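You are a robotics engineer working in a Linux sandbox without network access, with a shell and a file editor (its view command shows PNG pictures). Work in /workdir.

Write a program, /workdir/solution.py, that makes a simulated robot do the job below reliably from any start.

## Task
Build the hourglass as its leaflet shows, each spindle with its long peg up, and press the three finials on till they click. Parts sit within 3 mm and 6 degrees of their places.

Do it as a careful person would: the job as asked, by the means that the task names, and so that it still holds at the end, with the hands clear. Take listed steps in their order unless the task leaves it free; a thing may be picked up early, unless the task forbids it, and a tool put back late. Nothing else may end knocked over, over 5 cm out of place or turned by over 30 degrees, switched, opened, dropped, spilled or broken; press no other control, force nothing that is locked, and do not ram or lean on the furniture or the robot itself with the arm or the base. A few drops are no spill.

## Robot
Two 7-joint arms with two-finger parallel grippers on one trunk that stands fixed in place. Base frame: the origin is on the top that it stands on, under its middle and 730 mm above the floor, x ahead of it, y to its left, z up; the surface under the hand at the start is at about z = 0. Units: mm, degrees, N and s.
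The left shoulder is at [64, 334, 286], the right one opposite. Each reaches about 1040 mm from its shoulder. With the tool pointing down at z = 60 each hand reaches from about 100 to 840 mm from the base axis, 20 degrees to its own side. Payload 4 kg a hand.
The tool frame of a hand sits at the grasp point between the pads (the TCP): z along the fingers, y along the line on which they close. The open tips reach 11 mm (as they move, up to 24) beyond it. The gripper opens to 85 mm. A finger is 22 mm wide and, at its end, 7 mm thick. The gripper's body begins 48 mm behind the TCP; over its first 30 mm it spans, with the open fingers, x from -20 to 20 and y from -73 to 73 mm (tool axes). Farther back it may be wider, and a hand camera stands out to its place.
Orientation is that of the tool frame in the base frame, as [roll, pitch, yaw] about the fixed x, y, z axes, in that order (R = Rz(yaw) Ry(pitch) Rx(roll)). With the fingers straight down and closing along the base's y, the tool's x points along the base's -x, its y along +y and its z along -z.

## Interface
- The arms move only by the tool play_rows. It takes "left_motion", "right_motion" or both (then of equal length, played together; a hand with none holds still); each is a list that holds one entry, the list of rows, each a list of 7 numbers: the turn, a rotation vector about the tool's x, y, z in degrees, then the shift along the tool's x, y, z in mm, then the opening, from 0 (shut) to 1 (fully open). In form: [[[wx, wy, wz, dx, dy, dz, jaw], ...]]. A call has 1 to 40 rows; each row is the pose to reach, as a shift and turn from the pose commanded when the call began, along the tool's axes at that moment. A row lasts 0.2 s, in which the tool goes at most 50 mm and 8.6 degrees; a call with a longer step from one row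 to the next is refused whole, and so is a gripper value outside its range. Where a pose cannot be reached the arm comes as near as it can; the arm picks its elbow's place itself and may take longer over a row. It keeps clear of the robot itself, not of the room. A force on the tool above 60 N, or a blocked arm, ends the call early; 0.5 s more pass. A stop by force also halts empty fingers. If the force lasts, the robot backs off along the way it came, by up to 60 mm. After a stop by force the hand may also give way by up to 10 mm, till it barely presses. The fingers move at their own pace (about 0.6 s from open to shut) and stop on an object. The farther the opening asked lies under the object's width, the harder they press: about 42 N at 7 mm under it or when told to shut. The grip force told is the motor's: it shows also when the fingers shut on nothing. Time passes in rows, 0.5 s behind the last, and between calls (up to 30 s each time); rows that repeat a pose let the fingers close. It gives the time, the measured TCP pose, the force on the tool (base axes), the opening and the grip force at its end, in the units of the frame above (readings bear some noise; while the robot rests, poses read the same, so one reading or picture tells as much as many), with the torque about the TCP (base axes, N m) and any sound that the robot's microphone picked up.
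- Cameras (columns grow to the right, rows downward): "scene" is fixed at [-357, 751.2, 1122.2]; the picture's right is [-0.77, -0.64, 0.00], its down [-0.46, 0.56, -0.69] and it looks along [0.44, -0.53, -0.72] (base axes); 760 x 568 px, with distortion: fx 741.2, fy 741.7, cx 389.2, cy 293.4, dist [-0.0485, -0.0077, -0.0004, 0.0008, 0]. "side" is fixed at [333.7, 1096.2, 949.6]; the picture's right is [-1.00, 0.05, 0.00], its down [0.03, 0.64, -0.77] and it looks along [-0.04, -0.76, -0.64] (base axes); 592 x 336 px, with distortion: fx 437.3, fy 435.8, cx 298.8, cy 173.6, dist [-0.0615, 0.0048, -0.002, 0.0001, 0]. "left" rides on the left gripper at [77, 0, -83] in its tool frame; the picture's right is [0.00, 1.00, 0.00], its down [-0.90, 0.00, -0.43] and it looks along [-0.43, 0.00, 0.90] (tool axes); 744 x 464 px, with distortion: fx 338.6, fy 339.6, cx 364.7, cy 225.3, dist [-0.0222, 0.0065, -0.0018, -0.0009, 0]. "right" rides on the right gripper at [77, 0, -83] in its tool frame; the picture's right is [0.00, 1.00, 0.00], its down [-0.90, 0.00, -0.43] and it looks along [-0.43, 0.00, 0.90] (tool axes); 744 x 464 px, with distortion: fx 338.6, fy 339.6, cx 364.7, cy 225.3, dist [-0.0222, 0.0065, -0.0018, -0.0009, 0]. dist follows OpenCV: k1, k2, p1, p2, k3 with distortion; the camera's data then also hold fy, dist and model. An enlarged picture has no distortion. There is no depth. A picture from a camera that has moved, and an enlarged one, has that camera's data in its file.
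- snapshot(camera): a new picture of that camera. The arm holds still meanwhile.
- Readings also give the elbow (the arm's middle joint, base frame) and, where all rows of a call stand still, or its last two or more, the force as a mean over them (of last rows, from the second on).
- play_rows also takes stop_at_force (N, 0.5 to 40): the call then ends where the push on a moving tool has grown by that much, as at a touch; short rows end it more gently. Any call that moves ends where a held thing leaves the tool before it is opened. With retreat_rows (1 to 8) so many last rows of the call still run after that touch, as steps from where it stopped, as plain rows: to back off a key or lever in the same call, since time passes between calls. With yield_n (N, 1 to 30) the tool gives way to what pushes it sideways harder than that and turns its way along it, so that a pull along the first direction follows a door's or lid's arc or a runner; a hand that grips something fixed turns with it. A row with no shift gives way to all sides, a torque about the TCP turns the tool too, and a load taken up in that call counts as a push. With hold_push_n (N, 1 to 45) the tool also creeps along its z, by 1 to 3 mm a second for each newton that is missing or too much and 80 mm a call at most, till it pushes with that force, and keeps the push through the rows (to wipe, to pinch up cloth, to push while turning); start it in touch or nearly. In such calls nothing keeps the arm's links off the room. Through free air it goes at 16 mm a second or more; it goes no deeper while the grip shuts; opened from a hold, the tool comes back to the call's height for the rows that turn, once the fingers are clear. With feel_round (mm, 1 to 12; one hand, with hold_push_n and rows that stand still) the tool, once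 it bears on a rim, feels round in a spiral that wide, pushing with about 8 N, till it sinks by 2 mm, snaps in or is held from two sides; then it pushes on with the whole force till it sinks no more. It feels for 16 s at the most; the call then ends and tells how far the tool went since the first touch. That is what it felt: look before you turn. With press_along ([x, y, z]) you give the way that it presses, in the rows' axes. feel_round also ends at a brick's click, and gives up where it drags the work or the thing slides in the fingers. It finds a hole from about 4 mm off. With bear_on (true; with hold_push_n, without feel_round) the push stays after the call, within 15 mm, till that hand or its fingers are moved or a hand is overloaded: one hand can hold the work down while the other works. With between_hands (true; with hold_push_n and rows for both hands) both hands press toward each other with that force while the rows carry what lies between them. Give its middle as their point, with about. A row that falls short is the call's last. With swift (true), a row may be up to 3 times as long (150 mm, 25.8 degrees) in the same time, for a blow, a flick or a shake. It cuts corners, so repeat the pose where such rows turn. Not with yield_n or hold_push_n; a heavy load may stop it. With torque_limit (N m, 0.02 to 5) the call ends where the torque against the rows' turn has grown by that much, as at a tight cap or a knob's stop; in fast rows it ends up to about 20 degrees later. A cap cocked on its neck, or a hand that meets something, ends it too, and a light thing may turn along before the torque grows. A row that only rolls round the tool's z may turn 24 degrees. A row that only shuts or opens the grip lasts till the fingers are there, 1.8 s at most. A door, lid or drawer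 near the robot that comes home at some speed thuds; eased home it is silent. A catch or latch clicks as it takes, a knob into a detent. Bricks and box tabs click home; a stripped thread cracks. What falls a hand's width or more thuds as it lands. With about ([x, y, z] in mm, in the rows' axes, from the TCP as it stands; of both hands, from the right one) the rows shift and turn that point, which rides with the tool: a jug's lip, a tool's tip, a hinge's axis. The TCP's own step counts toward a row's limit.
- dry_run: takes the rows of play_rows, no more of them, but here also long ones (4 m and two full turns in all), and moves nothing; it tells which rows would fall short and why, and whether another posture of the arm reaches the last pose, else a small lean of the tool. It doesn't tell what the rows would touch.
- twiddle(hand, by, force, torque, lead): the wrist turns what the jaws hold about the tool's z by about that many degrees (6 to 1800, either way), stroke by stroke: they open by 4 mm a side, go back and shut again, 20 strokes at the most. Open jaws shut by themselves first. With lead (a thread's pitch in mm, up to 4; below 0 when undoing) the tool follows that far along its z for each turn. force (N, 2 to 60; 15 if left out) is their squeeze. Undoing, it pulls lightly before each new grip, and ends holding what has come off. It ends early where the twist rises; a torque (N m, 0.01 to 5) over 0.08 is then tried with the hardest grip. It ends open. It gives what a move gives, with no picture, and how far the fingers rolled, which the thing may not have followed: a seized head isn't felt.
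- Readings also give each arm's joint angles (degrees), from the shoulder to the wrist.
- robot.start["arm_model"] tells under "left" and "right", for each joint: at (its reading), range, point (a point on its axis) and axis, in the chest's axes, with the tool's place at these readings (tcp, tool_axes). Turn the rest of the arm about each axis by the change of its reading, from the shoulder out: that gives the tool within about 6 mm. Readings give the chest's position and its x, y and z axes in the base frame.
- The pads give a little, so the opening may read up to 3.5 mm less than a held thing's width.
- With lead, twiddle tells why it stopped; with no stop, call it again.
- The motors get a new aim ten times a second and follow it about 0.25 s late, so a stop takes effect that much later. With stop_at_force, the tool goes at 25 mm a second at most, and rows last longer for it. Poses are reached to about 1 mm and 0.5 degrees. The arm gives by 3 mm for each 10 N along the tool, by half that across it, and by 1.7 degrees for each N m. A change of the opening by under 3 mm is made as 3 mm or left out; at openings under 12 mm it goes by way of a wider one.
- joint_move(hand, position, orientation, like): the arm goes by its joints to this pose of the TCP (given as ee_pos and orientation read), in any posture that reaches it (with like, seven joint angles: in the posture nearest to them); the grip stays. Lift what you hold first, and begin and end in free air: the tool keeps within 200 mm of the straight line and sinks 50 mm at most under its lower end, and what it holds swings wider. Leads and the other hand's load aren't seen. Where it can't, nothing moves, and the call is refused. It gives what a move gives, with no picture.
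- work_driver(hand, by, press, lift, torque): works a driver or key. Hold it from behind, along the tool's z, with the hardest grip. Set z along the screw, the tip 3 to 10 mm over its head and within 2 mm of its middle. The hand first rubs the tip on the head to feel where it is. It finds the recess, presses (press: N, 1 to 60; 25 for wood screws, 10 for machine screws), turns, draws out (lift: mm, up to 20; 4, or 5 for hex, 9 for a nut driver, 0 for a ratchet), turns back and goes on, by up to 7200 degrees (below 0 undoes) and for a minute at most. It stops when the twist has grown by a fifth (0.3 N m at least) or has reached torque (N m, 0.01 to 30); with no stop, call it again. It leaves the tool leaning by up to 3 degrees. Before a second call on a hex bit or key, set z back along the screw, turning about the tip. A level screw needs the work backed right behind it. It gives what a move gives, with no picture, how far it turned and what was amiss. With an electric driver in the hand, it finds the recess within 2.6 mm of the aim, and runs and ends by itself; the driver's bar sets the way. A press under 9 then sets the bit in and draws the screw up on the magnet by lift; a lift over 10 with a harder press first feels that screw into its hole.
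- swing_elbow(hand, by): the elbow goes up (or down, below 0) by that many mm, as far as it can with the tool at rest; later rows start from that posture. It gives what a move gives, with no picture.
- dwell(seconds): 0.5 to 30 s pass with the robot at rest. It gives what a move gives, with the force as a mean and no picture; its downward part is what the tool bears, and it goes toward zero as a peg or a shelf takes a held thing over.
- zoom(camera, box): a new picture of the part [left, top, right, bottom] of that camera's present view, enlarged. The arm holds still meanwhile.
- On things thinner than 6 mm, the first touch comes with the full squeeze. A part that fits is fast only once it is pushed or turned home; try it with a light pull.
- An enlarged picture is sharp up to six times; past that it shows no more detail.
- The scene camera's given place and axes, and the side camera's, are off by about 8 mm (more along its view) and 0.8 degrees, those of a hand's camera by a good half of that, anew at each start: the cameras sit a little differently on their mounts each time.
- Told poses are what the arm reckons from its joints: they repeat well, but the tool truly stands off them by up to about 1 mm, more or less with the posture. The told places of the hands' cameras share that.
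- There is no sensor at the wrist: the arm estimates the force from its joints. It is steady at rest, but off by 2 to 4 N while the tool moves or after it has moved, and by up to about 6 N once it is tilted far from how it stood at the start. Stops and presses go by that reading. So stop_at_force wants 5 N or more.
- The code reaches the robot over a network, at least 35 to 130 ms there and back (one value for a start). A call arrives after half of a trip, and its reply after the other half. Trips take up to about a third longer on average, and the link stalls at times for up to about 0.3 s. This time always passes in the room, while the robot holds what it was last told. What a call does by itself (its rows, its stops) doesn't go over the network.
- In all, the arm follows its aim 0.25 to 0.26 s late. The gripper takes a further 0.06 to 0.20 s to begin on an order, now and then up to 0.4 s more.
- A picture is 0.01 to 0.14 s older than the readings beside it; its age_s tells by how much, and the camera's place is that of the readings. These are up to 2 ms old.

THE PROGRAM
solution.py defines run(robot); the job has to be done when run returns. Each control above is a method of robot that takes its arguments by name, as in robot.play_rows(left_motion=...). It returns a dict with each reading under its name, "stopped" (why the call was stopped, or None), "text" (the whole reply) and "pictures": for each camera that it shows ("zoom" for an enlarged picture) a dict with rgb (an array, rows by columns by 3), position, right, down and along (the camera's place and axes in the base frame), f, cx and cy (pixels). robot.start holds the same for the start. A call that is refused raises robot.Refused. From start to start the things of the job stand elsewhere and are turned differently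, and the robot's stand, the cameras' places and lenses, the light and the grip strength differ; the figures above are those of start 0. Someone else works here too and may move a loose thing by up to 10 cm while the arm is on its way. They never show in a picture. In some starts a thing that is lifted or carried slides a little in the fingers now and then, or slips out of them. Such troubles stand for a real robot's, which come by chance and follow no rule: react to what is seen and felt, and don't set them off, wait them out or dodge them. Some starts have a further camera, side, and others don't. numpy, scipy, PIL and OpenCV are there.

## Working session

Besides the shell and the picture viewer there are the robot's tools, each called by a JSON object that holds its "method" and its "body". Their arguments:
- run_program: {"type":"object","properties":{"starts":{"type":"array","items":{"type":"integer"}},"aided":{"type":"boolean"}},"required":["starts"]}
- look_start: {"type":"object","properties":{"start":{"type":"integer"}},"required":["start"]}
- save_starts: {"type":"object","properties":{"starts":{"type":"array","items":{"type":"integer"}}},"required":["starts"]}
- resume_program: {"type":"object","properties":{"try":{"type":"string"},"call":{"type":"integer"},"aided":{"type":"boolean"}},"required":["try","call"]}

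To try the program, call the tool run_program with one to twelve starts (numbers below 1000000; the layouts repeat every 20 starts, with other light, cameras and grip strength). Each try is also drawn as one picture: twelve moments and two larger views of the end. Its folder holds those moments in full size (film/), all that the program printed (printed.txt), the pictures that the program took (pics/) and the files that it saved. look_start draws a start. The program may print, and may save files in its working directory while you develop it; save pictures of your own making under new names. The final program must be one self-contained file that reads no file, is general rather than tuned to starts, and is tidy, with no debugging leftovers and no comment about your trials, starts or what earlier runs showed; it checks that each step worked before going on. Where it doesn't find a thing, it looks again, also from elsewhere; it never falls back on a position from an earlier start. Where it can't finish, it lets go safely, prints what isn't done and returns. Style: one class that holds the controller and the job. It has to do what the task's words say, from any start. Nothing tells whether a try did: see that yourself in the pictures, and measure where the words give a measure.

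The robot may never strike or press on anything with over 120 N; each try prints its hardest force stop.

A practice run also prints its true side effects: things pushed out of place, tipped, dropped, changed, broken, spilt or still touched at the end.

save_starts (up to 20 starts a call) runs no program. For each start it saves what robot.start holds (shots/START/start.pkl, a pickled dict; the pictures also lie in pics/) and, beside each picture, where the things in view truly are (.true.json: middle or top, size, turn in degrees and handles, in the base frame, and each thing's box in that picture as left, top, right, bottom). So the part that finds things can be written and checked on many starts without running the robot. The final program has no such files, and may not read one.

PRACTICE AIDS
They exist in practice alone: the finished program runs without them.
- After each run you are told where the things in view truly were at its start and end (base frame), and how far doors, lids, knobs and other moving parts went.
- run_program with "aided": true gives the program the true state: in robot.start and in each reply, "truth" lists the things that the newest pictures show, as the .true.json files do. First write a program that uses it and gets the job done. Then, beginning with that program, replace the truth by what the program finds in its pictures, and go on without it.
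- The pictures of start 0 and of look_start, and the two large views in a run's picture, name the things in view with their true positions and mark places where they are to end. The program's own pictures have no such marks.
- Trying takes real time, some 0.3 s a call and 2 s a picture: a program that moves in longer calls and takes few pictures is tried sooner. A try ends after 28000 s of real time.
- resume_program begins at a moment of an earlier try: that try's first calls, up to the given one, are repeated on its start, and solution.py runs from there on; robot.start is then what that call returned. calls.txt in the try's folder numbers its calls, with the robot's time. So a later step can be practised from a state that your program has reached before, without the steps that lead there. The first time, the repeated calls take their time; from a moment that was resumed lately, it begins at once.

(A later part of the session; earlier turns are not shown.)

```bash
cd /workdir; ls; ls src dev runs; wc -l src/*.py; cat src/10_head.py
```

```text
dev
pics
runs
shots
solution.py
src
start0
v
dev:
base0.py
build.sh
col.py
coll1.py
coll2.py
dt1.py
fake.py
geo.py
harness.py
job0.py
kin.py
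lay.py
m1.py
m2.py
m3.py
mont.py
pf1.py
st1.py
st2.py
st3.py
summ.py
t_kin.py
vis.py

runs:
002_start9
003_start0
004_start13
005_start13
006_start13
007_start13
008_start13
008_start17
008_start18
009_start10
009_start11
009_start12
009_start14
009_start15
009_start16
009_start2
009_start3
009_start5
009_start6
009_start8
009_start9
010_start10
010_start12
010_start16
010_start2
010_start9

src:
10_head.py
15_shapes.py
20_vision.py
22_fit.py
30_motion.py
40_look.py
  267 src/10_head.py
   91 src/15_shapes.py
  174 src/20_vision.py
   71 src/22_fit.py
  249 src/30_motion.py
  158 src/40_look.py
 1010 total
"""Builds the hourglass: cork seat, sand glass, three spindles, top and three finials on the foot.

Lengths are in mm and angles in degrees. A pose is a 4 x 4 matrix in the base frame. Every part is
a solid of revolution; its own z runs along its axis and points up in the finished hourglass.
"""
import contextlib
import functools
import itertools
from types import SimpleNamespace

import cv2
import numpy as np
from scipy.ndimage import gaussian_filter1d
from scipy.spatial import cKDTree
from scipy.spatial.transform import Rotation

HANDS = ('left', 'right')
OTHER = {'left': 'right', 'right': 'left'}
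UP = np.array([0.0, 0.0, 1.0])

# The parts. Each has its origin in the middle of its underside; a spindle has it in its middle bead.
HOLE_CIRCLE = 45.0
FOOT_FACE, RECESS_FLOOR, SEAT_FLOOR, TOP_FACE = 22.0, 17.0, 4.0, 14.0
SHOULDER, SHORT_TIP, LONG_TIP, CRADLE_HEIGHT = 71.0, -82.0, 95.0, 21.0
COUNTS = {'foot': 1, 'seat': 1, 'glass': 1, 'spindle': 3, 'top': 1, 'finial': 3}
BULK = {  # cylinders that enclose a part: radius, from, to
    'foot': [(61, 0, 22)],
    'seat': [(18.5, 0, 14)],
    'glass': [(26.5, 10, 130), (14, 0, 144)],
    'spindle': [(9, -71, 71), (5, -82, 95)],
    'top': [(61, 0, 14), (14, 14, 32)],
    'finial': [(10.5, 0, 25)],
}
GRIP = {  # width between the pads, height of the finger tips on the part
    'seat': (37.0, 6.5), 'glass': (28.0, 135.0), 'spindle': (18.0, 51.0), 'top': (27.5, 16.5), 'finial': (21.0, 2.0),
}

# The hand in its tool frame, without the fingers, as balls: x, y, z, radius.
HAND_BALLS = [(0, 0, -275, 50), (0, 0, -235, 44), (0, 0, -195, 42), (0, 0, -160, 42), (0, 0, -125, 43),
              (0, 18, -76, 29), (0, -18, -76, 29), (58, 30, -155, 28), (58, 0, -155, 28), (58, -30, -155, 28),
              (80, 0, -99, 24), (-44, 0, -101, 26)]
JAW_SPAN = 85.0

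SILL = (80, 390, 475)  # how far a window sill may stand out from a wall, and between which heights
STATIONS = [(450, 50), (130, -150), (130, 180), (380, -550), (400, 450), (80, -650), (300, -900), (100, 600), (550, -300)]


class Setback(Exception):
    """A step did not work out."""


class Blocked(Setback):
    """There is no way."""


# ---------------------------------------------------------------------------------------- geometry

def turn(vector):
    """Rotation matrix, or matrices, of rotation vectors in degrees."""
    return Rotation.from_rotvec(vector, degrees=True).as_matrix()


def pose_of(place=(0, 0, 0), rotation=np.eye(3)):
    pose = np.eye(4)
    pose[:3, :3], pose[:3, 3] = rotation, place
    return pose


def spin(angle):
    """A turn about z, as a pose."""
    return pose_of(rotation=turn([0, 0, angle]))


def shifted(pose, by):
    return pose_of(pose[:3, 3] + by, pose[:3, :3])


def carry_over(pose, points):
    return np.asarray(points, float) @ pose[:3, :3].T + pose[:3, 3]


def unit(vector):
    return vector / np.linalg.norm(vector, axis=-1, keepdims=True)


def axes_from(z, x):
    """The rotation with this z and with its x as near as may be to the given one."""
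    z = unit(np.asarray(z, float))
    y = unit(np.cross(z, x))
    return np.c_[np.cross(y, z), y, z]


def angle_between(a, b):
    return np.degrees(np.arccos(np.clip(unit(a) @ unit(b), -1, 1)))


def gap_between(a, b):
    """Shift and turn from one pose to another, in the axes of the first."""
    step = np.linalg.inv(a) @ b
    return step[:3, 3], Rotation.from_matrix(step[:3, :3]).as_rotvec(degrees=True)


def yaw_of(pose):
    return np.degrees(np.arctan2(pose[1, 0], pose[0, 0]))


def cylinder(name, pose, radius, low, high):
    return name, pose @ pose_of([0, 0, (low + high) / 2]), (0, 0, (high - low) / 2, radius)


def block(name, low, high, pose=np.eye(4)):
    low, high = np.array(low, float), np.array(high, float)
    return name, pose @ pose_of((low + high) / 2), (*np.abs(high - low) / 2, 0)


def distance_to_solid(points, solid):
    """Signed distance of points from an upright cylinder or a block."""
    _, pose, size = solid
    over = np.abs((points - pose[:3, 3]) @ pose[:3, :3]) - size[:3]
    x, y, z = over[..., 0], over[..., 1], over[..., 2]
    flat = np.hypot(np.maximum(x, 0), np.maximum(y, 0)) + np.minimum(np.maximum(x, y), 0) - size[3]
    return np.hypot(np.maximum(flat, 0), np.maximum(z, 0)) + np.minimum(np.maximum(flat, z), 0)


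# -------------------------------------------------------------------------------------- kinematics

def arm_from_model(model, chest):
    """The arm stretched out: the steps from joint to joint, and which way each joint turns."""
    rotation, shift, points, axes = np.eye(3), np.zeros(3), [], []
    for point, axis, reading in zip(np.array(model['point']), unit(np.array(model['axis'])), model['at']):
        points.append(rotation @ point + shift)
        axes.append(rotation @ axis)
        back = turn(-reading * axis)
        shift, rotation = rotation @ (point - back @ point) + shift, rotation @ back
    points = np.array(points + [rotation @ model['tcp'] + shift]) + chest
    return SimpleNamespace(
        steps=np.diff(points, axis=0, prepend=0), signs=np.round(np.sum(axes, axis=1)), limits=np.array(model['range']),
        tool=np.round(rotation @ np.array(model['tool_axes']).T), shoulder=np.r_[points[0, :2], points[1, 2]],
        lengths=np.diff(points[1::2, 2]))


def joint_turns(joint, angles):
    """The joints turn about z and y by turns."""
    i, k = ((0, 1), (2, 0))[joint % 2]
    rotations = np.tile(np.eye(3), (len(angles), 1, 1))
    rotations[:, i, i] = rotations[:, k, k] = np.cos(angles)
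    rotations[:, k, i], rotations[:, i, k] = np.sin(angles), -np.sin(angles)
    return rotations


def forward(arm, postures):
    """Tool poses, joint places and joint axes of a stack of postures."""
    angles = np.radians(np.atleast_2d(postures)) * arm.signs
    rotation, place, places, axes = np.tile(np.eye(3), (len(angles), 1, 1)), 0, [], []
    for joint in range(7):
        place = place + rotation @ arm.steps[joint]
        places.append(place)
        axes.append(rotation[:, :, 2 - joint % 2] * arm.signs[joint])
        rotation = rotation @ joint_turns(joint, angles[:, joint])
    tools = np.tile(np.eye(4), (len(angles), 1, 1))
    tools[:, :3, :3], tools[:, :3, 3] = rotation @ arm.tool, place + rotation @ arm.steps[7]
    return tools, np.stack(places, 1), np.stack(axes, 1)


def follow(arm, postures, goals, rounds=5):
    """The nearest postures that put the tool at the goals, and whether they get there."""
    for _ in range(rounds):
        tools, places, axes = forward(arm, postures)
        twist = Rotation.from_matrix(goals[:, :3, :3] @ tools[:, :3, :3].transpose(0, 2, 1)).as_rotvec()
        miss = np.c_[goals[:, :3, 3] - tools[:, :3, 3], 300 * twist]
        effect = np.concatenate([np.cross(axes, tools[:, None, :3, 3] - places), 300 * axes], 2)
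        pull = np.linalg.solve(effect.transpose(0, 2, 1) @ effect + 25 * np.eye(6), miss[..., None])
        postures = postures + np.clip(np.degrees(effect @ pull)[..., 0], -20, 20)
    return postures, np.linalg.norm(miss, axis=1) < 1


def rough_postures(arm, goals, swings=np.arange(-80, 81, 20)):
    """Postures for each goal with the elbow swung round, and the index of the goal of each."""
    upper, fore, hand = arm.lengths
    reach = goals[:, :3, 3] - hand * goals[:, :3, 2] - arm.shoulder
    span = np.linalg.norm(reach, axis=1)
    within = np.flatnonzero((span > upper - fore + 1) & (span < upper + fore - 1))
    grid = np.meshgrid(within, np.radians(swings), [1, -1], [1, -1], indexing='ij')
    index, swing, lean, cock = (values.ravel() for values in grid)
    along, span = unit(reach[index]), span[index, None]
    side = unit(np.cross(UP, along) + 1e-9)
    out = np.cross(along, side) * np.cos(swing)[:, None] + side * np.sin(swing)[:, None]
    ahead = (upper ** 2 - fore ** 2 + span ** 2) / (2 * span)
    elbow = along * ahead + out * np.sqrt(upper ** 2 - ahead ** 2)
    rotation, angles = np.tile(np.eye(3), (len(index), 1, 1)), []
    for link, sign in ((elbow, lean), (along * span - elbow, 1), (goals[index, :3, 2], cock)):
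        x, y, z = np.einsum('nji,nj->in', rotation, unit(link))
        angles += [np.arctan2(sign * y, sign * x), sign * np.arccos(np.clip(z, -1, 1))]
        rotation = rotation @ joint_turns(0, angles[-2]) @ joint_turns(1, angles[-1])
    rest = rotation.transpose(0, 2, 1) @ goals[index, :3, :3] @ arm.tool.T
    angles.append(np.arctan2(rest[:, 1, 0], rest[:, 0, 0]))
    return np.degrees(np.stack(angles, 1)) * arm.signs, index


def joint_room(arm, postures):
    """How far each joint is from its nearer end."""
    return np.minimum(postures - arm.limits[:, 0], arm.limits[:, 1] - postures)


def awkwardness(arm, postures):
    """The cost of being near a joint's end, or near a stretched elbow or wrist."""
    ends = np.maximum([25, 15, 25, 12, 25, 15, 25] - joint_room(arm, postures), 0).sum(1)
    return 2 * ends + np.maximum(25 - np.abs(postures[:, 5]), 0) + 2 * np.maximum(25 - postures[:, 3], 0)


def tip_reach(opening):
    """How far the finger tips stand beyond the TCP: they swing on 57 mm links."""
    return np.sqrt(57 ** 2 - (opening / 2 - 7) ** 2) - 32.8


def hand_balls(opening, load=None):
    """The hand as balls in the tool frame, and which of them are finger tips or the held part."""
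    half, tip = opening / 2, tip_reach(opening)
    links = [(0, side * y, z, radius) for side in (1, -1) for y, z, radius in
             ((51 + half / 6, -75, 21), (half + 26, tip - 52, 19), (half + 9, tip - 44, 17))]
    tips = [(x, side * (half + 6.5), tip - back, 8) for side in (1, -1) for x in (5, -5) for back in (7, 18, 29)]
    if load is not None:
        tips += [(*carry_over(load.pose, ball[:3]), ball[3]) for ball in part_balls(load.kind)]
    balls = np.array(HAND_BALLS + links + tips, float)
    return balls, np.arange(len(balls)) >= len(balls) - len(tips)


def finger_blocks(tool, opening):
    """The fingers as blocks, to tell what they hide."""
    half, tip = opening / 2, tip_reach(opening)
    return [block('finger', [-width, side * (half + near), tip - far], [width, side * (half + out), tip - back], tool)
            for side in (1, -1) for width, near, out, back, far in ((11.5, 0.3, 14, -1, 40), (19, 0, 45, 38, 90))]


def centre_of(kind, pose):
    return carry_over(pose, [0, 0, np.mean(BULK[kind][0][1:])])


def overlapping(*parts):
    """Whether two parts would take up the same room."""
    return any(distance_to_solid(centre_of(one.kind, one.pose), cylinder('', two.pose, *BULK[two.kind][0])) < 5
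               for one, two in itertools.permutations(parts))


def part_balls(kind):
    radius, low, high = BULK[kind][0]
    if kind == 'top':
        return [(*turn([0, 0, angle]) @ [47, 0, 7], 16) for angle in range(0, 360, 30)]
    low, high = (SHORT_TIP, LONG_TIP) if kind == 'spindle' else (low, high)
    count = int(np.ceil((high - low) / radius / 1.5))
    return [(0, 0, z, radius + 1) for z in np.linspace(low, high, 2 * count + 1)[1::2]]


def grasp_on(kind, tilt):
    """The tool's pose on a part that it takes from its upper end, tilted about the closing line."""
    width, height = GRIP[kind]
    rotation = np.diag([1.0, -1, -1]) @ turn([0, tilt, 0])
    aside = -np.clip(tilt / 4, -5, 5)
    height += (11 - abs(aside)) * abs(np.sin(np.radians(tilt)))
    return pose_of([0, 0, height] - rotation @ [aside, 0, tip_reach(width)], rotation)


def gaps_to_balls(centres, radii, others, other_radii):
    """The least gap between each set of balls and some further balls."""
    squares = (centres ** 2).sum(2)[..., None] + (others ** 2).sum(1) - 2 * centres @ others.T
    return (np.sqrt(np.maximum(squares, 0)) - radii[:, None] - other_radii).min((1, 2))
```

```bash
cd /workdir; cat src/15_shapes.py src/20_vision.py src/22_fit.py
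```

```text
# -------------------------------------------------------------------------------------------- shapes

def mirrored(half, about):
    return [(radius, 2 * about - height) for radius, height in reversed(half)] + half


TURNING = [(9, 0.7), (8.2, 2.8), (6.5, 4.5), (6.6, 5.2), (7.8, 9), (8.5, 14), (8.2, 19), (6.6, 28), (5.5, 35), (5.2, 42),
           (5.5, 44), (7.3, 45.5), (8.5, 48), (8.3, 50), (7, 52.3), (6, 53), (9, 55), (9, 71), (5, 71)]
BULB = [(2, 72.5), (10, 82), (19, 94), (24.5, 104), (26.5, 112), (25.5, 120), (21.5, 128), (14, 134), (14, 143), (13, 144), (0, 144)]
PROFILES = {  # radius and height, from the middle of the underside round to the middle of the upper side
    'foot': [(0, 0), (56, 0), (58.5, 2.5), (60.3, 6), (61, 10), (60, 14), (58, 17), (59, 18), (59, 20.5), (57.5, 22),
             (20, 22), (19, 21), (19, 17), (0, 17)],
    'top': [(0, 0), (58, 0), (60.2, 2), (61, 5), (60.2, 8), (58, 10.5), (59, 11), (59, 12.7), (57.5, 14), (13.7, 14),
            (13.7, 26), (13, 29.5), (11.5, 32), (0, 32)],
    'seat': [(0, 0), (17.5, 0), (18.5, 1), (18.5, 14), (15.5, 14), (14.4, 12.5), (14.4, 5), (0, 5)],
    'glass': mirrored(BULB, 72),
    'sand': [(0, 10), (12, 10), (19.5, 16), (24, 24), (25.5, 32), (0, 44)],
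    'spindle': [(0, -82), (3.5, -82), (5, -80.5), *mirrored(TURNING, 0), (5, 93.5), (3.5, 95), (0, 95)],
    'finial': [(0, 0), (9.5, 0), (10.5, 1), (10.5, 8.5), (8, 10), (9, 13), (9.2, 16), (8.3, 19.7), (6.3, 22.7), (3.3, 24.5),
               (0, 25)],
    'blind hole': [(7, 22), (6, 22), (5.15, 21)],
    'through hole': [(7, 14), (5.5, 14), (5.5, 13)],
}
HOLES = [spin(angle) @ pose_of([HOLE_CIRCLE, 0, 0]) for angle in (0, 120, 240)]
DETAILS = {'foot': [('blind hole', hole) for hole in HOLES], 'top': [('through hole', hole) for hole in HOLES],
           'glass': [('sand', np.eye(4))]}


SHADES = {  # least and greatest warmth, rosiness and lightness against the table
    'foot': ((0.08, 0.03, -1.3), (0.85, 0.35, 0.4)), 'top': ((0.08, 0.03, -1.3), (0.85, 0.35, 0.4)),
    'seat': ((0.35, -0.2, -0.8), (1.1, -0.01, 0.4)), 'finial': ((0.45, -0.1, -1), (1.4, 0.15, 0.4)),
    'spindle': ((0.12, -0.25, -0.25), (0.65, -0.03, 1.5)), 'glass': ((-1, -0.15, -0.6), (-0.08, 0.15, 1)),
}
LEAST_SHARE = {'foot': 0.42, 'top': 0.42, 'seat': 0.48, 'glass': 0.35, 'spindle': 0.5, 'finial': 0.52}
RESTS = {  # how a part may lie on the table: the height of its origin and its tilt, the usual way first
    'foot': [(0, 0)], 'top': [(0, 0)], 'seat': [(0, 0), (14, 180), (18.5, 90)], 'glass': [(0, 0), (26.5, 90)],
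    'spindle': [(CRADLE_HEIGHT, 90), (9, 90)], 'finial': [(0, 0), (10.5, 90)],
}


@functools.cache
def rings_of(shape):
    corners = cv2.convexHull(np.array(PROFILES[shape], np.float32))[:, 0]
    return np.concatenate([turn([[0, 0, angle] for angle in range(0, 360, 15)]) @ [radius, 0, height] for radius, height in corners])


@functools.cache
def surface_of(shape):
    """Samples of a profile's sides, samples of its rims, and a map of what lies inside it."""
    profile = np.array(PROFILES[shape], float)
    steps = np.diff(profile, axis=0)
    normals, spacing = unit(steps[:, ::-1] * [1, -1]), 0.8 + profile[:, 0].max() / 35
    sides = [(*start + step * share, *normal) for start, step, normal in zip(profile, steps, normals) if normal[0]
             for share in np.linspace(0, 1, 2 * int(np.ceil(np.linalg.norm(step) / spacing)) + 1)[1::2]]
    rims = [(*corner, angle, *before, *after) for corner, before, after in zip(profile[1:], normals, normals[1:])
            for angle in np.linspace(0, 2 * np.pi, int(2 * np.pi * corner[0] / spacing), endpoint=False)]
    inside = cv2.fillPoly(np.zeros((1000, 260), np.uint8), [np.round((profile + [0, 100]) * 4).astype(np.int32)], 1)
    return np.array(sides).T, np.array(rims).T, inside > 0


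def within(shape, pose, points):
    x, y, z = np.moveaxis((points - pose[:3, 3]) @ pose[:3, :3], -1, 0)
    return surface_of(shape)[2][np.clip(4 * z + 400.5, 0, 999).astype(int), np.minimum(4 * np.hypot(x, y) + 0.5, 259).astype(int)]


def edges_of(shape, pose, eye):
    """Points on the outlines and creases that a shape turns to an eye, and the way across each."""
    sides, rims, _ = surface_of(shape)
    eye = (eye - pose[:3, 3]) @ pose[:3, :3]
    bearing, reach = np.arctan2(eye[1], eye[0]), np.hypot(eye[0], eye[1]) + 1e-6

    def ring(radius, height, angle):
        return np.c_[radius * np.cos(angle), radius * np.sin(angle), height]

    radius, height, out, up = sides
    cosine = (radius - up / out * (eye[2] - height)) / reach
    radius, height, out, up, cosine = np.tile(np.vstack([sides, cosine])[:, np.abs(cosine) < 1], 2)
    angle = bearing + np.arccos(cosine) * np.repeat([1, -1], len(cosine) // 2)
    points, across = ring(radius, height, angle), ring(out, up, angle)
    radius, height, angle, *normals = rims
    first, second = (out * (reach * np.cos(angle - bearing) - radius) + up * (eye[2] - height) > 0
                     for out, up in (normals[:2], normals[2:]))
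    sharp = normals[0] * normals[2] + normals[1] * normals[3] < 0.77
    corners, outward = ring(radius, height, angle), ring(normals[0] + normals[2], normals[1] + normals[3], angle)
    square = unit(np.cross(ring(1, 0 * angle, angle + np.pi / 2), eye - corners))
    square *= np.sign((square * outward).sum(1, keepdims=True) + 1e-9)
    shown = (first != second) | (first & sharp)
    points, across, outward = np.r_[points, corners[shown]], np.r_[across, square[shown]], np.r_[across, unit(outward[shown])]
    return carry_over(pose, points), across @ pose[:3, :3].T, outward @ pose[:3, :3].T


# ------------------------------------------------------------------------------------------ pictures

def camera_pose(picture):
    axes = np.array([picture['right'], picture['down'], picture['along']]).T
    return pose_of(picture['position'], Rotation.from_matrix(axes).as_matrix())


def view_of(picture):
    """A picture without distortion, as warmth (red over blue), rosiness (both over green) and lightness."""
    lens = np.array([[picture['f'], 0, picture['cx']], [0, picture.get('fy', picture['f']), picture['cy']], [0, 0, 1]])
    rgb = np.asarray(picture['rgb'], np.float32)
    maps = cv2.initUndistortRectifyMap(lens, np.array(picture.get('dist', [0.0] * 5)), None, lens, rgb.shape[1::-1], 5)
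    logs = np.log(np.maximum(cv2.remap(rgb, *maps, cv2.INTER_CUBIC, borderMode=cv2.BORDER_REPLICATE), 0) + 6)
    shades = logs @ np.array([[1, 1, 1 / 3], [0, -2, 1 / 3], [-1, 1, 1 / 3]], np.float32)
    return SimpleNamespace(lens=lens, pose=camera_pose(picture), shades=shades)


def project(view, points):
    seen = (points - view.pose[:3, 3]) @ view.pose[:3, :3] @ view.lens.T
    return seen[..., :2] / np.maximum(seen[..., 2:], 1)


def rays(view, pixels):
    """Directions in the base frame, one unit deep each."""
    return np.concatenate([pixels, np.ones_like(pixels[..., :1])], -1) @ (view.pose[:3, :3] @ np.linalg.inv(view.lens)).T


def on_level(view, pixels, height):
    along = rays(view, pixels)
    return view.pose[:3, 3] + along * (height - view.pose[2, 3]) / np.minimum(along[..., 2:], -1e-3)


def in_picture(view, pixels):
    return ((pixels > 2) & (pixels < np.array(view.shades.shape[1::-1]) - 3)).all(-1)


def covered_by(view, centres, radii):
    """The pixels that these balls hide."""
    height, width = view.shades.shape[:2]
    along = unit(rays(view, np.dstack(np.meshgrid(np.arange(1.5, width, 4), np.arange(1.5, height, 4)))))
    ranges = np.linalg.norm(centres - view.pose[:3, 3], axis=1)
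    out = ranges > radii + 10
    covered = along @ (centres[out] - view.pose[:3, 3]).T > np.sqrt(ranges[out] ** 2 - radii[out] ** 2)
    return cv2.resize(covered.any(2).astype(np.uint8), (width, height), interpolation=cv2.INTER_NEAREST) > 0


def stereo_points(view, others):
    """The points of the room that a view and some others from nearby places agree on."""
    def texture(view):
        light = cv2.GaussianBlur(view.shades[..., 2], (0, 0), 1)
        return (light - cv2.GaussianBlur(light, (0, 0), 5)) * ~view.blind

    def pooled(values):
        return cv2.GaussianBlur(values, (0, 0), 3)

    fixed, nearness = texture(view)[::2, ::2], np.linspace(1 / 1400, 1 / 140, 90)
    power, scores = pooled(fixed ** 2), np.zeros((len(nearness), *fixed.shape), np.float32)
    for other in others:
        moving, step = texture(other), np.linalg.inv(other.pose) @ view.pose
        for score, value in zip(scores, nearness):
            warp = other.lens @ (step[:3, :3] + np.outer(step[:3, 3], [0, 0, value])) @ np.linalg.inv(view.lens)
            warped = cv2.warpPerspective(moving, warp * [2, 2, 1], fixed.shape[::-1],
                                         flags=cv2.INTER_LINEAR | cv2.WARP_INVERSE_MAP)
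            score += pooled(fixed * warped) / np.sqrt(power * pooled(warped ** 2) + 1e-12) / len(others)
    peak = scores.argmax(0).clip(1, len(nearness) - 2)
    before, best, after = (np.take_along_axis(scores, peak[None] + side, 0)[0] for side in (-1, 0, 1))
    rival = np.where(np.abs(np.arange(len(nearness))[:, None, None] - peak) > 3, scores, -1).max(0)
    sure = (best > 0.72) & (1 - rival > 2 * (1 - best) + 0.05) & ~view.blind[::2, ::2]
    levels = np.where(sure, 16 * (peak + summit(before, best, after)), 0).astype(np.int16)
    rows, columns = np.nonzero(cv2.filterSpeckles(levels, 0, 80, 12)[0])
    depths = 1 / np.interp(levels[rows, columns] / 16, np.arange(len(nearness)), nearness)
    return view.pose[:3, 3] + rays(view, 2.0 * np.c_[columns, rows]) * depths[:, None]


def summit(before, here, after):
    """Where a parabola through three neighbouring values peaks."""
    return np.clip((before - after) / (2 * (before + after - 2 * here) - 1e-9), -1, 1)


def walls_among(points):
    """Heading and distance of the room's walls, and whether each was seen or only lies beyond all that was."""
    cells = 10 * np.unique(np.round(points[(points[:, 2] > 60) & (points[:, 2] < 380), :2] / 10), axis=0)

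    def wall(heading):
        counts, edges = np.histogram(cells @ turn([0, 0, heading])[:2, 0], np.arange(300, 1500, 5))
        beyond = np.r_[np.cumsum(counts[::-1])[::-1][7:], np.zeros(7)]
        scores = np.convolve(counts, np.ones(4), 'same') - np.minimum(beyond, 0.25 * beyond + 30)
        return scores.max(), edges[scores.argmax()]

    main = max(range(-100, 101), key=lambda heading: wall(heading)[0])
    walls = []
    for heading in range(main - 180, main + 181, 90):
        if abs(heading) < 125:
            score, distance = wall(heading)
            seen = np.quantile(points[points[:, 2] > -20, :2] @ turn([0, 0, heading])[:2, 0], 0.995)
            walls.append((heading, distance, True) if score > 50 and distance > seen - 60 else (heading, seen + 200, False))
    return walls


def against_table(view):
    """The shades of a view less those of the table round about."""
    gain, zero = np.array([100, 100, 40], np.float32), np.array([128, 128, 0], np.float32)
    coarse = np.clip(view.shades * gain + zero, 0, 255).astype(np.uint8)
    coarse[view.blind] = np.median(coarse[~view.blind], 0)
    window = int(min(40 * view.lens[0, 0] / view.pose[2, 3], 60)) * 2 + 1
    table = cv2.resize(cv2.medianBlur(coarse[::4, ::4], window), view.blind.shape[::-1])
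    return (cv2.GaussianBlur(view.shades, (0, 0), 1) - (table - zero) / gain) * ~view.blind[..., None]


def blobs_in(view):
    """Patches that stand out from the table: the convex outline and the shade of each."""
    shades = against_table(view)
    warmth, rose = shades[..., 0], cv2.GaussianBlur(shades[..., 1], (0, 0), 1.5)
    for mask in (warmth > 0.12, warmth > 0.22, warmth > 0.4, warmth > 0.65, rose > 0.05, rose < -0.05,
                 warmth < -0.08, warmth < -0.2):
        mask = cv2.morphologyEx(mask.astype(np.uint8), cv2.MORPH_OPEN, np.ones((3, 3)))
        count, labels, boxes, _ = cv2.connectedComponentsWithStats(mask)
        for label, (left, top, width, height, area) in enumerate(boxes[1:], 1):
            if area > 30:
                rows, columns = np.nonzero(labels[top:top + height, left:left + width] == label) + np.array([[top], [left]])
                outline = cv2.convexHull(np.c_[columns, rows].astype(np.float32))[:, 0]
                if area > 0.4 * cv2.contourArea(outline) > 0:
                    yield outline, np.median(shades[rows, columns], 0)


def outline_of(view, bodies):
    """The convex outline of what is opaque of some bodies."""
    points = [carry_over(pose, rings_of('sand' if kind == 'glass' else kind)) for kind, pose in bodies]
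    return cv2.convexHull(project(view, np.concatenate(points)).astype(np.float32))[:, 0]


def middle_of(outline):
    moments = cv2.moments(outline)
    return np.array([moments['m10'], moments['m01']]) / max(moments['m00'], 1e-6)


def sightings(view, wanted):
    """The poses in which things would look like the blobs of a view: overlap, kind, pose, best first.

    wanted: for each kind, the bodies that it consists of, and its rests (height of its origin, tilt).
    """
    found = []
    for outline, shade in blobs_in(view):
        middle, area = middle_of(outline), cv2.contourArea(outline)
        for kind, (bodies, rests) in wanted.items():
            if not ((shade > SHADES[kind][0]) & (shade < SHADES[kind][1])).all():
                continue
            for height, tilt in rests:
                flat = on_level(view, outline, height)[:, :2]
                lengthwise = np.linalg.svd(flat - flat.mean(0))[2][0]
                turns = [0, 180] if kind == 'spindle' else range(0, 360, 15) if tilt % 180 or len(bodies) > 1 else [0]
                for angle in np.degrees(np.arctan2(lengthwise[1], lengthwise[0])) + np.array(turns):
                    pose = pose_of(on_level(view, middle, height), turn([0, 0, angle]) @ turn([0, tilt, 0]))
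                    for _ in range(3):
                        expected = outline_of(view, [(part, pose @ place) for part, place in bodies])
                        pose[:3, 3] = on_level(view, project(view, pose[:3, 3]) + middle - middle_of(expected), height)
                        if not 0.3 < cv2.contourArea(expected) / area < 3:
                            break
                    else:
                        common = cv2.intersectConvexConvex(expected, outline)[0]
                        found.append((common / (area + cv2.contourArea(expected) - common), kind, pose))
    return sorted((sighting for sighting in found if sighting[0] > 0.6), key=lambda sighting: -sighting[0])


def turned_to_holes(view, kind, pose):
    """A disc's pose, turned so that its holes lie on the darkest spots."""
    angles = np.arange(0, 360, 1.5)
    spots = [[HOLE_CIRCLE + x, y, FOOT_FACE if kind == 'foot' else TOP_FACE] for x in (-2, 0, 2) for y in (-2, 0, 2)]
    pixels = project(view, np.array([carry_over(pose @ spin(angle), spots) for angle in angles])).astype(np.float32)
    light = cv2.remap(view.shades[..., 2], pixels, None, cv2.INTER_LINEAR, borderMode=cv2.BORDER_REPLICATE).mean(1)
    light -= (np.roll(light, 9) + np.roll(light, -9)) / 2
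    return pose @ spin(angles[light.reshape(3, -1).sum(0).argmin()])


def visible_edges(view, bodies, screens):
    """The edges of bodies (kind, pose) that neither they nor the screens hide."""
    eye = view.pose[:3, 3]
    shapes = [(shape, pose @ place) for kind, pose in bodies for shape, place in [(kind, np.eye(4))] + DETAILS.get(kind, [])]
    points, across, outward = (np.concatenate(column) for column in zip(*(edges_of(*shape, eye) for shape in shapes)))
    ways = (points + 0.4 * outward)[:, None] + unit(eye - points)[:, None] * (0.08 * np.arange(3, 50)[:, None] ** 2)
    shown = in_picture(view, project(view, points))
    for kind, pose in bodies + screens:
        if kind != 'glass':
            shown[shown] = ~within(kind, pose, ways[shown]).any(1)
    for _, pose, size in view.fingers:
        start, ends = ((place - pose[:3, 3]) @ pose[:3, :3] for place in (eye, points))
        shares = (np.array([[[-1]], [[1]]]) * size[:3] - start) / (ends - start + 1e-9)
        shown &= shares.min(0).max(1) > np.minimum(shares.max(0).min(1), 1)
    return points[shown], across[shown]


def nearest_steps(view, points, across, reach):
    """How far across each edge the picture shows a step in shade, and how well that step suits."""
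    pixel = np.linalg.norm(points - view.pose[:3, 3], axis=1).mean() / view.lens[0, 0]
    blur = max(pixel, reach / 3, 0.2)
    reach = max(reach, pixel)
    offsets = np.arange(-(count := int(5 * reach / blur) + 6), count + 1) * blur / 2
    along = np.cross(across, unit(points - view.pose[:3, 3]))
    lines = points[:, None] + across[:, None] * offsets[:, None]
    shades = cv2.blur(view.shades, (size := 2 * int(0.5 * blur / pixel + 0.4) + 1, size))
    samples = sum(cv2.remap(shades, project(view, lines + side * along[:, None]).astype(np.float32), None,
                            cv2.INTER_LINEAR, borderMode=cv2.BORDER_REPLICATE) for side in (-0.5, 0, 0.5)) / 3
    slope = np.linalg.norm(gaussian_filter1d(samples, 1.5, axis=1, order=1) * [6, 6, 4], axis=2)
    before, here, after = slope[:, :-2], slope[:, 1:-1], slope[:, 2:]
    places = offsets[1:-1] + blur / 2 * summit(before, here, after)
    faint = 0.04 + 2 * np.quantile(slope, 0.3)
    suits = (here >= before) * (here > after) * here ** 2 / (here ** 2 + faint ** 2) * np.exp(-(places / reach) ** 2 / 2)
    best = (suits * here ** 0.5).argmax(1)[:, None]
    return np.take_along_axis(places, best, 1)[:, 0], np.take_along_axis(suits, best, 1)[:, 0]


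def nudge(frame, twist):
    """The move of a shift and a turn that are given in a frame."""
    return frame @ pose_of(twist[:3], turn(twist[3:])) @ np.linalg.inv(frame)


def leverage(frame, points, across):
    """How far points go across their edges for each shift along, and each turn about, the axes of a frame."""
    return np.c_[across @ frame[:3, :3], np.radians(np.cross(points - frame[:3, 3], across)) @ frame[:3, :3]]


def fit_edges(views, bodies, frame, slack, screens=(), reach=3.0, camera_slack=(1e-6,) * 6):
    """Moves bodies as one till their edges lie on those of the views.

    slack: how far they may shift along, and turn about, the axes of the frame; camera_slack: the same for the camera
    on its mount. Gives their move, the camera's move, and the count and the share of the edges that were found.
    """
    twist, spread = np.zeros(12), np.r_[slack, camera_slack]
    for reach in np.r_[np.geomspace(reach, 0.5, 5), 0.5, 0.5]:
        move, mount, effects, misses, weights = nudge(frame, twist[:6]), nudge(np.eye(4), twist[6:]), [], [], []
        for view in views:
            view = SimpleNamespace(**vars(view) | {'pose': view.pose @ mount})
            points, across = visible_edges(view, [(kind, move @ pose) for kind, pose in bodies], list(screens))
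            if len(points) < 15:
                return SimpleNamespace(move=np.eye(4), mount=np.eye(4), count=0, share=0.0)
            effects.append(np.c_[leverage(frame, points, across), -leverage(view.pose, points, across)])
            for column, values in zip((misses, weights), nearest_steps(view, points, across, reach)):
                column.append(values)
        effects, misses, weights = np.concatenate(effects) * spread, np.concatenate(misses), np.concatenate(weights)
        weighted = effects.T * weights / reach ** 2
        twist += spread * np.linalg.solve(weighted @ effects + np.eye(12), weighted @ misses - twist / spread)
    return SimpleNamespace(move=nudge(frame, twist[:6]), mount=nudge(np.eye(4), twist[6:]), count=len(weights),
                           share=weights.mean())
```

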